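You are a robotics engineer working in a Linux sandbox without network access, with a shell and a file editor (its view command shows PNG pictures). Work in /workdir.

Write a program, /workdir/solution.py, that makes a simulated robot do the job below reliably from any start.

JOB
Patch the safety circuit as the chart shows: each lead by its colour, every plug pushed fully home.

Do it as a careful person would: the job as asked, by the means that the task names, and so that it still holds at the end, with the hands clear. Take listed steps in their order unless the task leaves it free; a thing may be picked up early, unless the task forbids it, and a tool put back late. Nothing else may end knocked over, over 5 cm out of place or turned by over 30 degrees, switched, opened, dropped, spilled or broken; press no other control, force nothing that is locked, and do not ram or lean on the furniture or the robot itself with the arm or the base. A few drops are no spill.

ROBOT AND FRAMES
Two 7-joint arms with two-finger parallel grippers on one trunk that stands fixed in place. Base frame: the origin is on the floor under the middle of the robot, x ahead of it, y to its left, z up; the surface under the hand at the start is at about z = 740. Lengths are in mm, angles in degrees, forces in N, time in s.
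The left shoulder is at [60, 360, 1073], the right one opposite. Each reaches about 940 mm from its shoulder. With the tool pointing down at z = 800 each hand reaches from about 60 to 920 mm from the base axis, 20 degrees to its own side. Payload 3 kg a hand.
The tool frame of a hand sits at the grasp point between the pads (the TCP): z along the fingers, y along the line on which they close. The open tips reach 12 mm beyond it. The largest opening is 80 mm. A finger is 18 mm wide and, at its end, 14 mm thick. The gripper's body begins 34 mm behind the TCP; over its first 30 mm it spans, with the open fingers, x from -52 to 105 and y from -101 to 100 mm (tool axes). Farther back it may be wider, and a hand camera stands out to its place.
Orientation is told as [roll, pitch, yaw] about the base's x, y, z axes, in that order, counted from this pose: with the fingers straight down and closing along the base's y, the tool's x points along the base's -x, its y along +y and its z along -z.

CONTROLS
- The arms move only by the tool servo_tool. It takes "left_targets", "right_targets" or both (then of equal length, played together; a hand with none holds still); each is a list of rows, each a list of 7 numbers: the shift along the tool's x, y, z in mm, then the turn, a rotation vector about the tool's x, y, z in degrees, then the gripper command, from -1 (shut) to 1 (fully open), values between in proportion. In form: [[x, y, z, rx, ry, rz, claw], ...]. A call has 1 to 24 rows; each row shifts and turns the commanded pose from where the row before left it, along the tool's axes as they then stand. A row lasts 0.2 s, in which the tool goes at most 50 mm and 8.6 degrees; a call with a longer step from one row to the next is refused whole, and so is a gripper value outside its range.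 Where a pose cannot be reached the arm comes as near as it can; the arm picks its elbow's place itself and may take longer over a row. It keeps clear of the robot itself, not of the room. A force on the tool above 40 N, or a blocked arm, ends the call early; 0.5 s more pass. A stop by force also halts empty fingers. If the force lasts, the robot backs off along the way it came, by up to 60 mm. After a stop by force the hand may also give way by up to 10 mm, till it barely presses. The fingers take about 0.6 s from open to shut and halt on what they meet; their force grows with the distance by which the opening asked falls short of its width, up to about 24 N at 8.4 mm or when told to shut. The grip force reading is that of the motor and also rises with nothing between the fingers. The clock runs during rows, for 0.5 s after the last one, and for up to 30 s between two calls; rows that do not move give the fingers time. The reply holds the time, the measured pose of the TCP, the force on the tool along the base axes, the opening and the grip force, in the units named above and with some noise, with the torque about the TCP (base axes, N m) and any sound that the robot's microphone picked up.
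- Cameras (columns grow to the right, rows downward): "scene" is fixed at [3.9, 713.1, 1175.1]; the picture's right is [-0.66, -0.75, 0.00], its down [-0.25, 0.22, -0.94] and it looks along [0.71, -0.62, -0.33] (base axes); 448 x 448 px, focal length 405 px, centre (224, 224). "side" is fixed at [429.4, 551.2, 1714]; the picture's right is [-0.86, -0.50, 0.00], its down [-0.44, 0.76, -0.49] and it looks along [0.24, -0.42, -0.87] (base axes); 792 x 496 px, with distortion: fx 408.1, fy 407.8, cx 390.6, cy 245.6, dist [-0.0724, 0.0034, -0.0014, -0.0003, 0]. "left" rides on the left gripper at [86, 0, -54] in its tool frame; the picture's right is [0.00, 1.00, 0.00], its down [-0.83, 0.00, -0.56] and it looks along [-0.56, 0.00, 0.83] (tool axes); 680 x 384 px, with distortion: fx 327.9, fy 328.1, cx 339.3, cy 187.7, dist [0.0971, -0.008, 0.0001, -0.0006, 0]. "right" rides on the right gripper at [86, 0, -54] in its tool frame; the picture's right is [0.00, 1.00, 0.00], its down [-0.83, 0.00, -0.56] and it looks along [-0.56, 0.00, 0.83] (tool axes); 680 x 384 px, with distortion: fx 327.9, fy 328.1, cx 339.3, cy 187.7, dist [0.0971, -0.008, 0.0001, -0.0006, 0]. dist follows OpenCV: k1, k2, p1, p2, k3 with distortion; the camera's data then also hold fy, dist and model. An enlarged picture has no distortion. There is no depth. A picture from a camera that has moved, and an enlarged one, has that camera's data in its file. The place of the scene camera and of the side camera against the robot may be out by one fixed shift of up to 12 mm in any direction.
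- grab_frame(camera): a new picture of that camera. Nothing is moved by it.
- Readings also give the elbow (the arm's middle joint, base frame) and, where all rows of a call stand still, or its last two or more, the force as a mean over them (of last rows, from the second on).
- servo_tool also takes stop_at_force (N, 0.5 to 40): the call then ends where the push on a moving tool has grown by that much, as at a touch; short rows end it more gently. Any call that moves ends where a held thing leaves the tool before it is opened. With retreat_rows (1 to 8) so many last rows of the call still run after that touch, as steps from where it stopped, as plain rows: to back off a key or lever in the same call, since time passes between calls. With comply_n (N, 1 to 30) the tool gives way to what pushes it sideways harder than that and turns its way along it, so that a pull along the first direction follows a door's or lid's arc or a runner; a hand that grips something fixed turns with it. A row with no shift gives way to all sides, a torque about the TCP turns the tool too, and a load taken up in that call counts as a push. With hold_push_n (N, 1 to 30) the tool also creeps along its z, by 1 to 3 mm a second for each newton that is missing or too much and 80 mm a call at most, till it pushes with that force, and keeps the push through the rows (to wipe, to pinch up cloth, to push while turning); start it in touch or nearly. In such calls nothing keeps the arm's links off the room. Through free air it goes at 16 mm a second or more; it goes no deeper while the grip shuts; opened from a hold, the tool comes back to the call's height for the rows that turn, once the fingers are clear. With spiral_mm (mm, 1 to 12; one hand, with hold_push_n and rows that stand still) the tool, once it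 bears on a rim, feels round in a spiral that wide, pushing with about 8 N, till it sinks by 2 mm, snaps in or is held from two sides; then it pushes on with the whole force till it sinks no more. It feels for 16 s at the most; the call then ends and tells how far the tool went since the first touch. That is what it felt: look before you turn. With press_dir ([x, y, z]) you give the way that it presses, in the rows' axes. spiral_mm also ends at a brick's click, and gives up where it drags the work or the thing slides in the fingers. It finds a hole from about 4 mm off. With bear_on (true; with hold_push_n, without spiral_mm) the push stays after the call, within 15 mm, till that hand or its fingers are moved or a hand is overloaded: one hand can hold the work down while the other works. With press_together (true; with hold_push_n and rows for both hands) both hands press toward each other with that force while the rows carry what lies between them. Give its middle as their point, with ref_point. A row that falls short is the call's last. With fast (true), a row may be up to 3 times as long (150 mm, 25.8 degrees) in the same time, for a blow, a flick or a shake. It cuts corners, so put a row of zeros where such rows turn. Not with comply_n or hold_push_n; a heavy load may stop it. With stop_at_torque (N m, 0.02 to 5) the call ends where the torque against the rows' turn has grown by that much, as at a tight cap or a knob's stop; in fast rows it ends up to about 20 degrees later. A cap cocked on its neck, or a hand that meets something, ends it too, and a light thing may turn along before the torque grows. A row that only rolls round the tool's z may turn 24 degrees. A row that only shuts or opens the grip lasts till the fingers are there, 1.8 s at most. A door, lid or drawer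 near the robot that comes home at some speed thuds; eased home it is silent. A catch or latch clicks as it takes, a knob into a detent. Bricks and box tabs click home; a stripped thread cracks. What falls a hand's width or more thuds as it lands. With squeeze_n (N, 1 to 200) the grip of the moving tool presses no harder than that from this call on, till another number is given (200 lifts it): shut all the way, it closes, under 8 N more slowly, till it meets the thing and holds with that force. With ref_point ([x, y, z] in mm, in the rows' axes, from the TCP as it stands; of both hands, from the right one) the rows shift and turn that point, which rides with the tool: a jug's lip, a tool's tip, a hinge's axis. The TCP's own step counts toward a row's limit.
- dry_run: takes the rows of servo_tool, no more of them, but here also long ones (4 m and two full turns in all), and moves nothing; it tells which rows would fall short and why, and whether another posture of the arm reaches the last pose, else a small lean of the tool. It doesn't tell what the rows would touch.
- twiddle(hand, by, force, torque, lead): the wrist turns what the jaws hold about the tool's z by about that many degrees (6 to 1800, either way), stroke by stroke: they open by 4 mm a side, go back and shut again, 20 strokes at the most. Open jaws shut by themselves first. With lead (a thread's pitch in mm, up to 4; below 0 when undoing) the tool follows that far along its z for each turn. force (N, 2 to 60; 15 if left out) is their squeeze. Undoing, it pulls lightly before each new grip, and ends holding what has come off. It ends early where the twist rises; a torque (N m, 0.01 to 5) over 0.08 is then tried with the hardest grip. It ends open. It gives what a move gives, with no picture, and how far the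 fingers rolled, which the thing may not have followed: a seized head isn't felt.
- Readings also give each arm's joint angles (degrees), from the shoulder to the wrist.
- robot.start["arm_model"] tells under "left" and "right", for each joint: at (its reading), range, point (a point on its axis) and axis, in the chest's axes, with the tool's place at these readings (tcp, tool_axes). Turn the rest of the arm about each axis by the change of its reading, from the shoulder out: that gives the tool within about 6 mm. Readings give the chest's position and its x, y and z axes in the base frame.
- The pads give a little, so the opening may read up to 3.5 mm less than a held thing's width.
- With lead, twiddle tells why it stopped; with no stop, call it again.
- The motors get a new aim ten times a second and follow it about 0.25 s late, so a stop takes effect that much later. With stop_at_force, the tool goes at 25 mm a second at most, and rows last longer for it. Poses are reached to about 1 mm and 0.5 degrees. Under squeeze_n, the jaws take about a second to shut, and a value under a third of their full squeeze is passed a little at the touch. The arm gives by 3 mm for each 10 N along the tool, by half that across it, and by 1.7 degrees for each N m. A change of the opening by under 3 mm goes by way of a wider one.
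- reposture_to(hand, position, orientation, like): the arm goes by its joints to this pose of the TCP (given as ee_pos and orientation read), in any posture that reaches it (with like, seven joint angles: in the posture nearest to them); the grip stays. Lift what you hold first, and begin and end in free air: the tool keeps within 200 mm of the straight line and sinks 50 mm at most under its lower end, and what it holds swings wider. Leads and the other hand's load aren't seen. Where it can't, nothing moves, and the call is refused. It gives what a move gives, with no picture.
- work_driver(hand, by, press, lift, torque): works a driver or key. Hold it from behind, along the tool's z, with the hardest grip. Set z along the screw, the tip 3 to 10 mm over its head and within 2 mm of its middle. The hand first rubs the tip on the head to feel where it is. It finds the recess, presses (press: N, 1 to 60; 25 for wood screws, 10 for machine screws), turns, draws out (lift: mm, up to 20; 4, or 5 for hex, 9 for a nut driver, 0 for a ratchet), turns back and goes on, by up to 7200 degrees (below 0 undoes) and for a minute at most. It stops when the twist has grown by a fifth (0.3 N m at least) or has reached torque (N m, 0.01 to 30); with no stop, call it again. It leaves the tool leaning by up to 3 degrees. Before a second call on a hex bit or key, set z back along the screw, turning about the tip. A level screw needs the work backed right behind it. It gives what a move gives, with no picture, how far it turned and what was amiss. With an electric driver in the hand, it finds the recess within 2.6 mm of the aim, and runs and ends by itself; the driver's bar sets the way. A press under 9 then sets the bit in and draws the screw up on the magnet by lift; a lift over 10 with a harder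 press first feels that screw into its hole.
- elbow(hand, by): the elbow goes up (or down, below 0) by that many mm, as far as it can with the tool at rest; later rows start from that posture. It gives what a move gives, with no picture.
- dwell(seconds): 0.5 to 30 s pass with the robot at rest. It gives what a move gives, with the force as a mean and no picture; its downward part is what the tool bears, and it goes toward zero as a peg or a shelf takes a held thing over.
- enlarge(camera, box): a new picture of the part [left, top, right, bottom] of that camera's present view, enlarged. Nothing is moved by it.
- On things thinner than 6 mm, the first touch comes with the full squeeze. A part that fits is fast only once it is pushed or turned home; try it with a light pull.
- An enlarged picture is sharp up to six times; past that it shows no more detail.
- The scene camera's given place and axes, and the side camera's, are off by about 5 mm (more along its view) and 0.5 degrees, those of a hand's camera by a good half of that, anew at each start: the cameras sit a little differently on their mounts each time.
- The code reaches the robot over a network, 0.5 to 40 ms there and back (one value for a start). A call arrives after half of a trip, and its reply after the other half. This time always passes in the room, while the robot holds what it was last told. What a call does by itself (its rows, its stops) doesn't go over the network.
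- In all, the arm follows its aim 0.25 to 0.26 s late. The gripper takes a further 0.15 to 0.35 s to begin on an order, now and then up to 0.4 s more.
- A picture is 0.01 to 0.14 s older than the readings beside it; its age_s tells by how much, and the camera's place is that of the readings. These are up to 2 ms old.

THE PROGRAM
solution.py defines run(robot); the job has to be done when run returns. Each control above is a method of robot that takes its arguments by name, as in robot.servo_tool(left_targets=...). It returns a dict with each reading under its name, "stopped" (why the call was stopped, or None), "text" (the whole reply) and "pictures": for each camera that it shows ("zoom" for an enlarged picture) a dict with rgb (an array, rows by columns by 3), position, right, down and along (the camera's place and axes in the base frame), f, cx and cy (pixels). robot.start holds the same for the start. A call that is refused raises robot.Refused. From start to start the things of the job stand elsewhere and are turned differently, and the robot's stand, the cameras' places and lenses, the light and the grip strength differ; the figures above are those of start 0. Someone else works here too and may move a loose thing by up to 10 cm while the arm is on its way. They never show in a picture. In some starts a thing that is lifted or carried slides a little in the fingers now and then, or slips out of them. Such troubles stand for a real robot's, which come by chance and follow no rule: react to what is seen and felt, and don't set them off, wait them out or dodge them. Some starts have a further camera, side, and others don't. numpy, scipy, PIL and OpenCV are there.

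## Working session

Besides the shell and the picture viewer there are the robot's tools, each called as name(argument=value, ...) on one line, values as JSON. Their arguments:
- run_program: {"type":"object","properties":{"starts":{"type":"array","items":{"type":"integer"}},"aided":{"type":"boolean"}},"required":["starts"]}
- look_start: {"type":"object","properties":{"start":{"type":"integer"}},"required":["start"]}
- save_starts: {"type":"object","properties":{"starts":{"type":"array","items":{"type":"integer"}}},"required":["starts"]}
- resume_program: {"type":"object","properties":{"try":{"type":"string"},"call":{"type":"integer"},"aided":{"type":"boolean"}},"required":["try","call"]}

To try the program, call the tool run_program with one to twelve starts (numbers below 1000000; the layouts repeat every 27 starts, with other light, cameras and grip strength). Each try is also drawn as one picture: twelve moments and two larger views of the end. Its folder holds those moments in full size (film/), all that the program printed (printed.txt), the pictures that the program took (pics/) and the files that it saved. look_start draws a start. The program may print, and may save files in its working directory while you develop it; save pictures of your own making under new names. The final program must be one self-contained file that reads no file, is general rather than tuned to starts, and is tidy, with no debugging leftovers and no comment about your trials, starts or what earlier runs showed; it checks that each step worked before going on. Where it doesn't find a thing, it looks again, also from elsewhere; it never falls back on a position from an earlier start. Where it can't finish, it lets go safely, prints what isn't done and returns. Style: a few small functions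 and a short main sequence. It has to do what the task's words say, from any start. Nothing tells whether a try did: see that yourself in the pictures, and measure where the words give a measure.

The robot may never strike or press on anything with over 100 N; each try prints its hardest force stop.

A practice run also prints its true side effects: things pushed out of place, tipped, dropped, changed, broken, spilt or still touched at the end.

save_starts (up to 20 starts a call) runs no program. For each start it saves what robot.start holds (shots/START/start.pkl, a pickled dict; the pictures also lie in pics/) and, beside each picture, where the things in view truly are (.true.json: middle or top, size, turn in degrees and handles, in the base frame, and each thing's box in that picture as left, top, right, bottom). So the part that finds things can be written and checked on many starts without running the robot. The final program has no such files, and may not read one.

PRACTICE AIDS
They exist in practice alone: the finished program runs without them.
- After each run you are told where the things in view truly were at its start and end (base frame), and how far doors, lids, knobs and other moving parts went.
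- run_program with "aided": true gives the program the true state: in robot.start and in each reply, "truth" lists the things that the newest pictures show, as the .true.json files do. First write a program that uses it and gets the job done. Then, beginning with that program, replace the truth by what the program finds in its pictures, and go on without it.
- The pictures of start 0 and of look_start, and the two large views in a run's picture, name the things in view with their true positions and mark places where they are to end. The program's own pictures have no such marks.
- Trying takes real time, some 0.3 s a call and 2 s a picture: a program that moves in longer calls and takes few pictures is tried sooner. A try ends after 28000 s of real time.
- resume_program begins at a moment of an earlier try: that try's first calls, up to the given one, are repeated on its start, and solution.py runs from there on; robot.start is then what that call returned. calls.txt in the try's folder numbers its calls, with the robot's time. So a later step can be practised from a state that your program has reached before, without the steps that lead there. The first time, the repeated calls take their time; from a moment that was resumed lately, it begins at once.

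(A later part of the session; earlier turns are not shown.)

run_program(starts=[5], aided=true)

```text
start 5: the program crashed; ended at 30 s after 20 calls; force stops 0; side effects: sc yellow a is still touched; picture: runs/012_start5/film.png
truly, at the start (base frame, mm): yellow patch lead middle [569.0, 321.0, 743.0]; yellow patch plug middle [586.0, 215.0, 747.0], turned -94.0 degrees; yellow patch plug middle [634.0, 235.0, 747.0], turned -15.0 degrees; red patch lead middle [691.0, 446.0, 743.0]; red patch plug middle [682.0, 339.0, 747.0], turned -59.0 degrees; red patch plug middle [734.0, 348.0, 747.0], turned -108.0 degrees; blue patch lead middle [849.0, 399.0, 743.0]; blue patch plug middle [846.0, 292.0, 747.0], turned -81.0 degrees; blue patch plug middle [897.0, 303.0, 747.0], turned -16.0 degrees; green patch lead middle [765.0, -382.0, 743.0]; green patch plug middle [808.0, -284.0, 747.0], turned -155.0 degrees; green patch plug middle [849.0, -315.0, 747.0], turned -24.0 degrees; black patch lead middle [671.0, -440.0, 743.0]; black patch plug middle [625.0, -345.0, 747.0], turned -28.0 degrees; black patch plug middle [675.0, -330.0, 747.0], turned 73.0 degrees; patch chart middle [948.0, 34.0, 873.0], turned -89.0 degrees
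truly, at the end (base frame, mm): yellow patch lead middle [559.0, 300.0, 840.0]; yellow patch plug middle [585.0, 213.0, 931.0], turned 13.0 degrees; yellow patch plug middle [643.0, 236.0, 752.0], turned 32.0 degrees; red patch lead middle [691.0, 446.0, 743.0]; red patch plug middle [682.0, 339.0, 747.0], turned -59.0 degrees; red patch plug middle [734.0, 348.0, 747.0], turned -108.0 degrees; blue patch lead middle [849.0, 399.0, 743.0]; blue patch plug middle [846.0, 292.0, 747.0], turned -81.0 degrees; blue patch plug middle [897.0, 303.0, 747.0], turned -16.0 degrees; green patch lead middle [765.0, -382.0, 743.0]; green patch plug middle [808.0, -284.0, 747.0], turned -155.0 degrees; green patch plug middle [849.0, -315.0, 747.0], turned -24.0 degrees; black patch lead middle [671.0, -440.0, 743.0]; black patch plug middle [625.0, -345.0, 747.0], turned -28.0 degrees; black patch plug middle [675.0, -330.0, 747.0], turned 73.0 degrees; patch chart middle [948.0, 34.0, 873.0], turned -89.0 degrees
Frame(origin=array([719.6,  -0.2, 738.7]), yaw=np.float64(0.21031555898694354))
o1 [('red', [15.0, 350.0], -80, 39), ('red', [-36.0, 341.0], -79, 39), ('yellow', [-85.0, 236.0], -67, 39), ('yellow', [-133.0, 217.0], -68, 39), ('blue', [177.0, 305.0], -78, 39), ('blue', [127.0, 294.0], -77, 39)]
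close [-2.  3.  0.] 2 0.90948117
down [ 0.2  0.1  0.7  0.2  0.2 -0.2] None
width 13.1
Traceback (most recent call last):
  File "solution.py", line 599, in run
    h.move(at_level(h.pose, 200)); tru(robot, rail, 'yellow')
                                   ~~~^^^^^^^^^^^^^^^^^^^^^^^
  File "solution.py", line 545, in tru
    print('  t', r['time_s'], [(rail.to_local(t['centre']).round().tolist(), t.get('tilt')) for t in r.get('truth', []) if t['name'] == colour + ' patch plug'])
                 ~^^^^^^^^^^
KeyError: 'time_s'
```

```bash
cd /workdir/work; sed -i "s/print('  t', r\['time_s'\], /print('  ', /" x7.py; cat src/*.py x7.py > ../solution.py
```

```text
(no output)
```

run_program(starts=[5], aided=true)

```text
start 5: the program ran to its end; ended at 103 s after 69 calls; force stops 0; side effects: none; picture: runs/013_start5/film.png
truly, at the start (base frame, mm): yellow patch lead middle [569.0, 321.0, 743.0]; yellow patch plug middle [586.0, 215.0, 747.0], turned -94.0 degrees; yellow patch plug middle [634.0, 235.0, 747.0], turned -15.0 degrees; red patch lead middle [691.0, 446.0, 743.0]; red patch plug middle [682.0, 339.0, 747.0], turned -59.0 degrees; red patch plug middle [734.0, 348.0, 747.0], turned -108.0 degrees; blue patch lead middle [849.0, 399.0, 743.0]; blue patch plug middle [846.0, 292.0, 747.0], turned -81.0 degrees; blue patch plug middle [897.0, 303.0, 747.0], turned -16.0 degrees; green patch lead middle [765.0, -382.0, 743.0]; green patch plug middle [808.0, -284.0, 747.0], turned -155.0 degrees; green patch plug middle [849.0, -315.0, 747.0], turned -24.0 degrees; black patch lead middle [671.0, -440.0, 743.0]; black patch plug middle [625.0, -345.0, 747.0], turned -28.0 degrees; black patch plug middle [675.0, -330.0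, 747.0], turned 73.0 degrees; patch chart middle [948.0, 34.0, 873.0], turned -89.0 degrees
truly, at the end (base frame, mm): yellow patch lead middle [604.0, 136.0, 755.0]; yellow patch plug middle [707.0, 117.0, 770.0], turned -61.0 degrees; yellow patch plug middle [707.0, 161.0, 770.0], turned -93.0 degrees; red patch lead middle [691.0, 444.0, 743.0]; red patch plug middle [685.0, 336.0, 747.0], turned 44.0 degrees; red patch plug middle [734.0, 348.0, 747.0], turned -62.0 degrees; blue patch lead middle [606.0, 496.0, 746.0]; blue patch plug middle [658.0, 417.0, 747.0], turned -140.0 degrees; blue patch plug middle [601.0, 374.0, 747.0], turned -83.0 degrees; green patch lead middle [765.0, -382.0, 743.0]; green patch plug middle [808.0, -284.0, 747.0], turned -155.0 degrees; green patch plug middle [849.0, -315.0, 747.0], turned -24.0 degrees; black patch lead middle [671.0, -440.0, 743.0]; black patch plug middle [625.0, -345.0, 747.0], turned -28.0 degrees; black patch plug middle [675.0, -330.0, 747.0], turned 73.0 degrees
o1 [('red', [15.0, 350.0], -80, 39), ('red', [-36.0, 341.0], -79, 39), ('yellow', [-85.0, 237.0], -66, 39), ('yellow', [-132.0, 217.0], -65, 39), ('blue', [179.0, 304.0], -74, 39), ('blue', [127.0, 294.0], -77, 39)]
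close [-3.  2.  0.] -2 0.91307247
down [-0.5 -0.   0.7 -0.2  0.   0.1] None
width 13.1
   [([-134.0, 214.0, 190.0], 90), ([-76.0, 236.0, 12.0], 70)]
   [([-135.0, 214.0, 401.0], 90), ([-214.0, 334.0, 93.0], 11)]
   [([-57.0, 429.0, 401.0], 90), ([-155.0, 395.0, 84.0], 6)]
   [([-58.0, 429.0, 351.0], 90), ([-121.0, 468.0, 35.0], 10)]
   [([-59.0, 352.0, 278.0], 90), ([-123.0, 457.0, 18.0], 50)]
   [([-60.0, 274.0, 210.0], 90), ([-126.0, 446.0, 11.0], 72)]
   [([-61.0, 117.0, 65.0], 90), ([-126.0, 377.0, 8.0], 90)]
ready [-38.7 116.5  38.2]
in [-19.8 116.9  39.4] [ 0.6 19.4  0.4] stopped in row 2 (left hand): it sank and bears again, or is held from two sides; the commanded pose is now the measured one ['the left tool went since the first touch: [12.4, 0.3, 0.9]', 'heard: snap']
opened 18.0
   [([-12.0, 117.0, 30.0], 90), ([-126.0, 349.0, 7.0], 90)]
o2 [('red', [15.0, 350.0], -80, 39), ('red', [-36.0, 341.0], -80, 39), ('yellow', [-126.0, 347.0], 76, 39), ('blue', [177.0, 304.0], -78, 39), ('blue', [127.0, 294.0], -77, 39)]
close [-1. -2.  0.] 2 0.9150739
down [-0.2  0.7  0.6 -0.   0.  -0.2] None
width 13.0
   [([-12.0, 117.0, 30.0], 90), ([-83.0, 161.0, 79.0], 91)]
ready [-39.  161.2  38.7]
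in [-17.7 160.9  39.3] [ 0.  18.9  0.9] stopped in row 2 (left hand): it sank and bears again, or is held from two sides; the commanded pose is now the measured one ['the left tool went since the first touch: [6.0, -0.2, 0.6]', 'heard: snap']
opened 18.0
   [([-12.0, 117.0, 30.0], 90), ([-12.0, 161.0, 30.0], 90)]
o3 [('red', [15.0, 350.0], -79, 39), ('red', [-36.0, 341.0], -79, 39), ('blue', [177.0, 304.0], -78, 39), ('blue', [128.0, 295.0], -74, 39)]
cable [812.4 435.4 742.3] -78.00000000000009 -38.000000000000085
down [-0.3  0.4  0.3 -0.1 -0.2  0.1] stopped in row 2 (left hand): the force on the tool changed by as much as was asked; the commanded pose now lies on the row's line, as far along as the tool got [-1.1, 0.1, 1.0]
width 1.5
width 1.4
   [([146.0, 371.0, 25.0], 22), ([174.0, 349.0, 11.0], 70)]
   [([44.0, 361.0, 138.0], 10), ([14.0, 414.0, 55.0], 5)]
   [([-60.0, 417.0, 7.0], 90), ([-117.0, 374.0, 7.0], 90)]
o4 [('red', [15.0, 349.0], -80, 39), ('red', [-34.0, 339.0], -78, 39), ('blue', [-60.0, 421.0], -80, 39), ('blue', [-118.0, 377.0], -82, 39)]
```

```bash
cd /workdir; ls runs/013_start5/pics | tr '\n' ' '; python3 - <<'E'
import cv2,glob,os,numpy as np
fs=sorted(glob.glob('runs/013_start5/pics/*scene.png'))[1:]
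ims=[]
for f in fs:
    im=cv2.imread(f)[60:448,0:330]; cv2.putText(im,os.path.basename(f)[:3],(3,14),0,.5,(255,0,255)); ims.append(im)
while len(ims)%6: ims.append(ims[0]*0)
cv2.imwrite('work/m0.png',np.vstack([np.hstack(ims[i:i+6]) for i in range(0,len(ims),6)]))
E
```

```text
000_left.json 000_left.png 000_right.json 000_right.png 000_scene.json 000_scene.png 000_side.json 000_side.png 003_left.json 003_left.png 006_left.json 006_left.png 008_left.json 008_left.png 010_left.json 010_left.png 013_left.json 013_left.png 015_left.json 015_left.png 018_left.json 018_left.png 024_scene.json 024_scene.png 026_scene.json 026_scene.png 028_scene.json 028_scene.png 030_scene.json 030_scene.png 032_scene.json 032_scene.png 034_scene.json 034_scene.png 036_scene.json 036_scene.png 038_left.json 038_left.png 043_left.json 043_left.png 046_left.json 046_left.png 049_left.json 049_left.png 055_scene.json 055_scene.png 057_left.json 057_left.png 062_left.json 062_left.png 065_left.json 065_left.png 069_left.json 069_left.png 071_left.json 071_left.png 073_scene.json 073_scene.png 075_scene.json 075_scene.png 077_scene.json 077_scene.png 081_left.json 081_left.png 
```

View /workdir/work/m0.png

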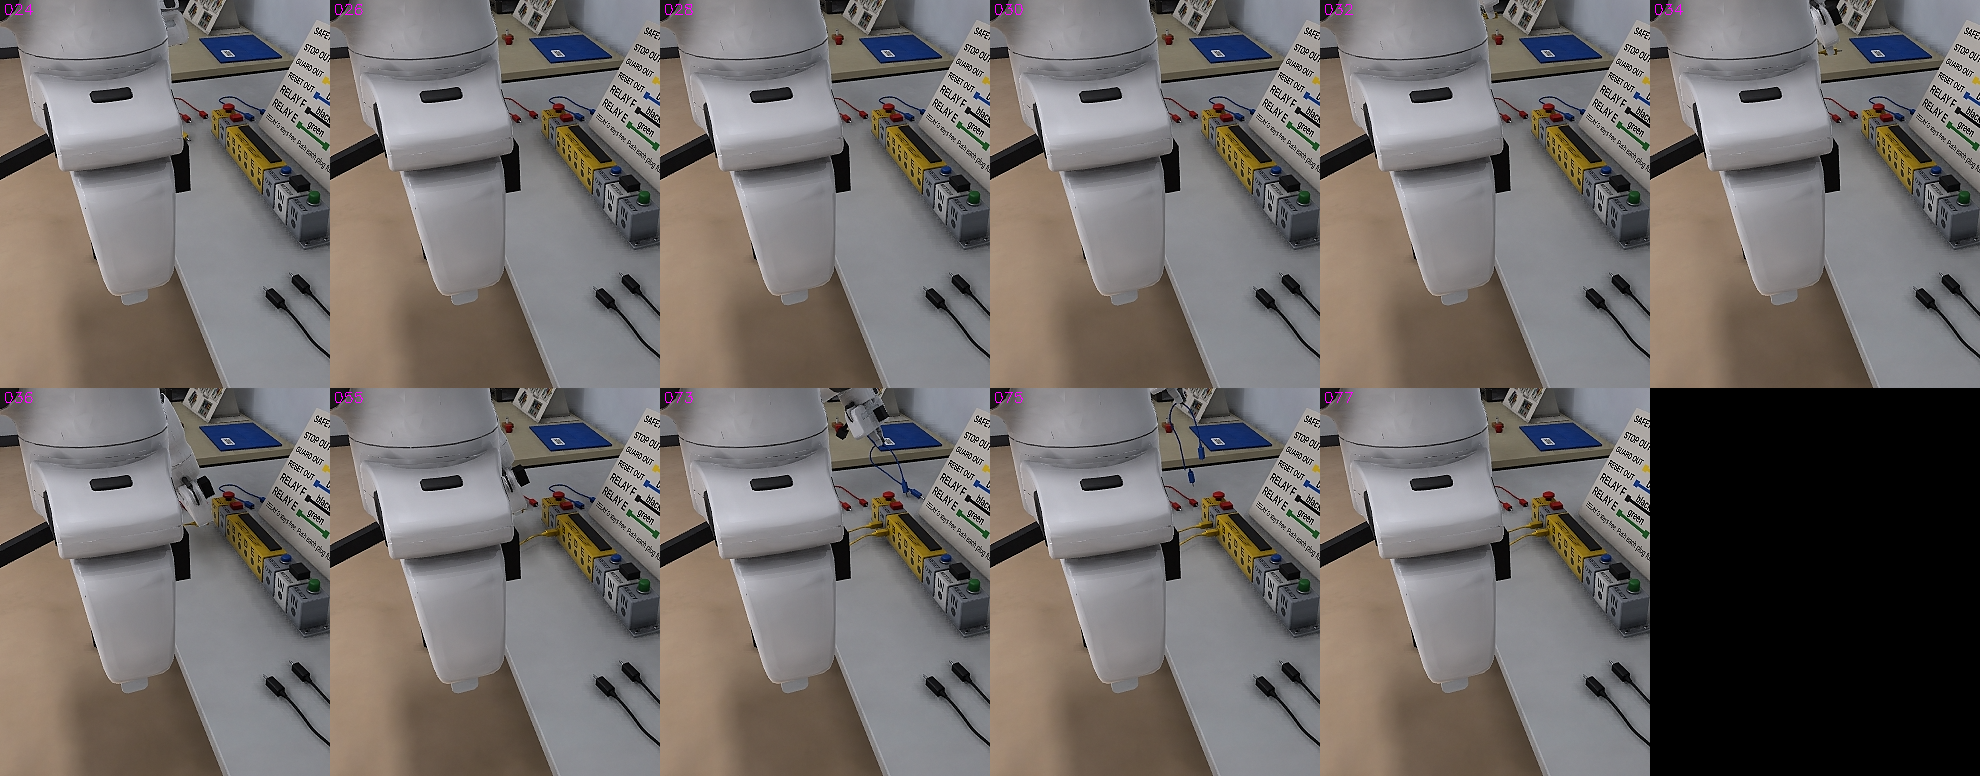

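```bash
cd /workdir; python3 work/mont.py 13 3 620 18 38 46 49 57 65 69 71 81
```

```text
(no output)
```

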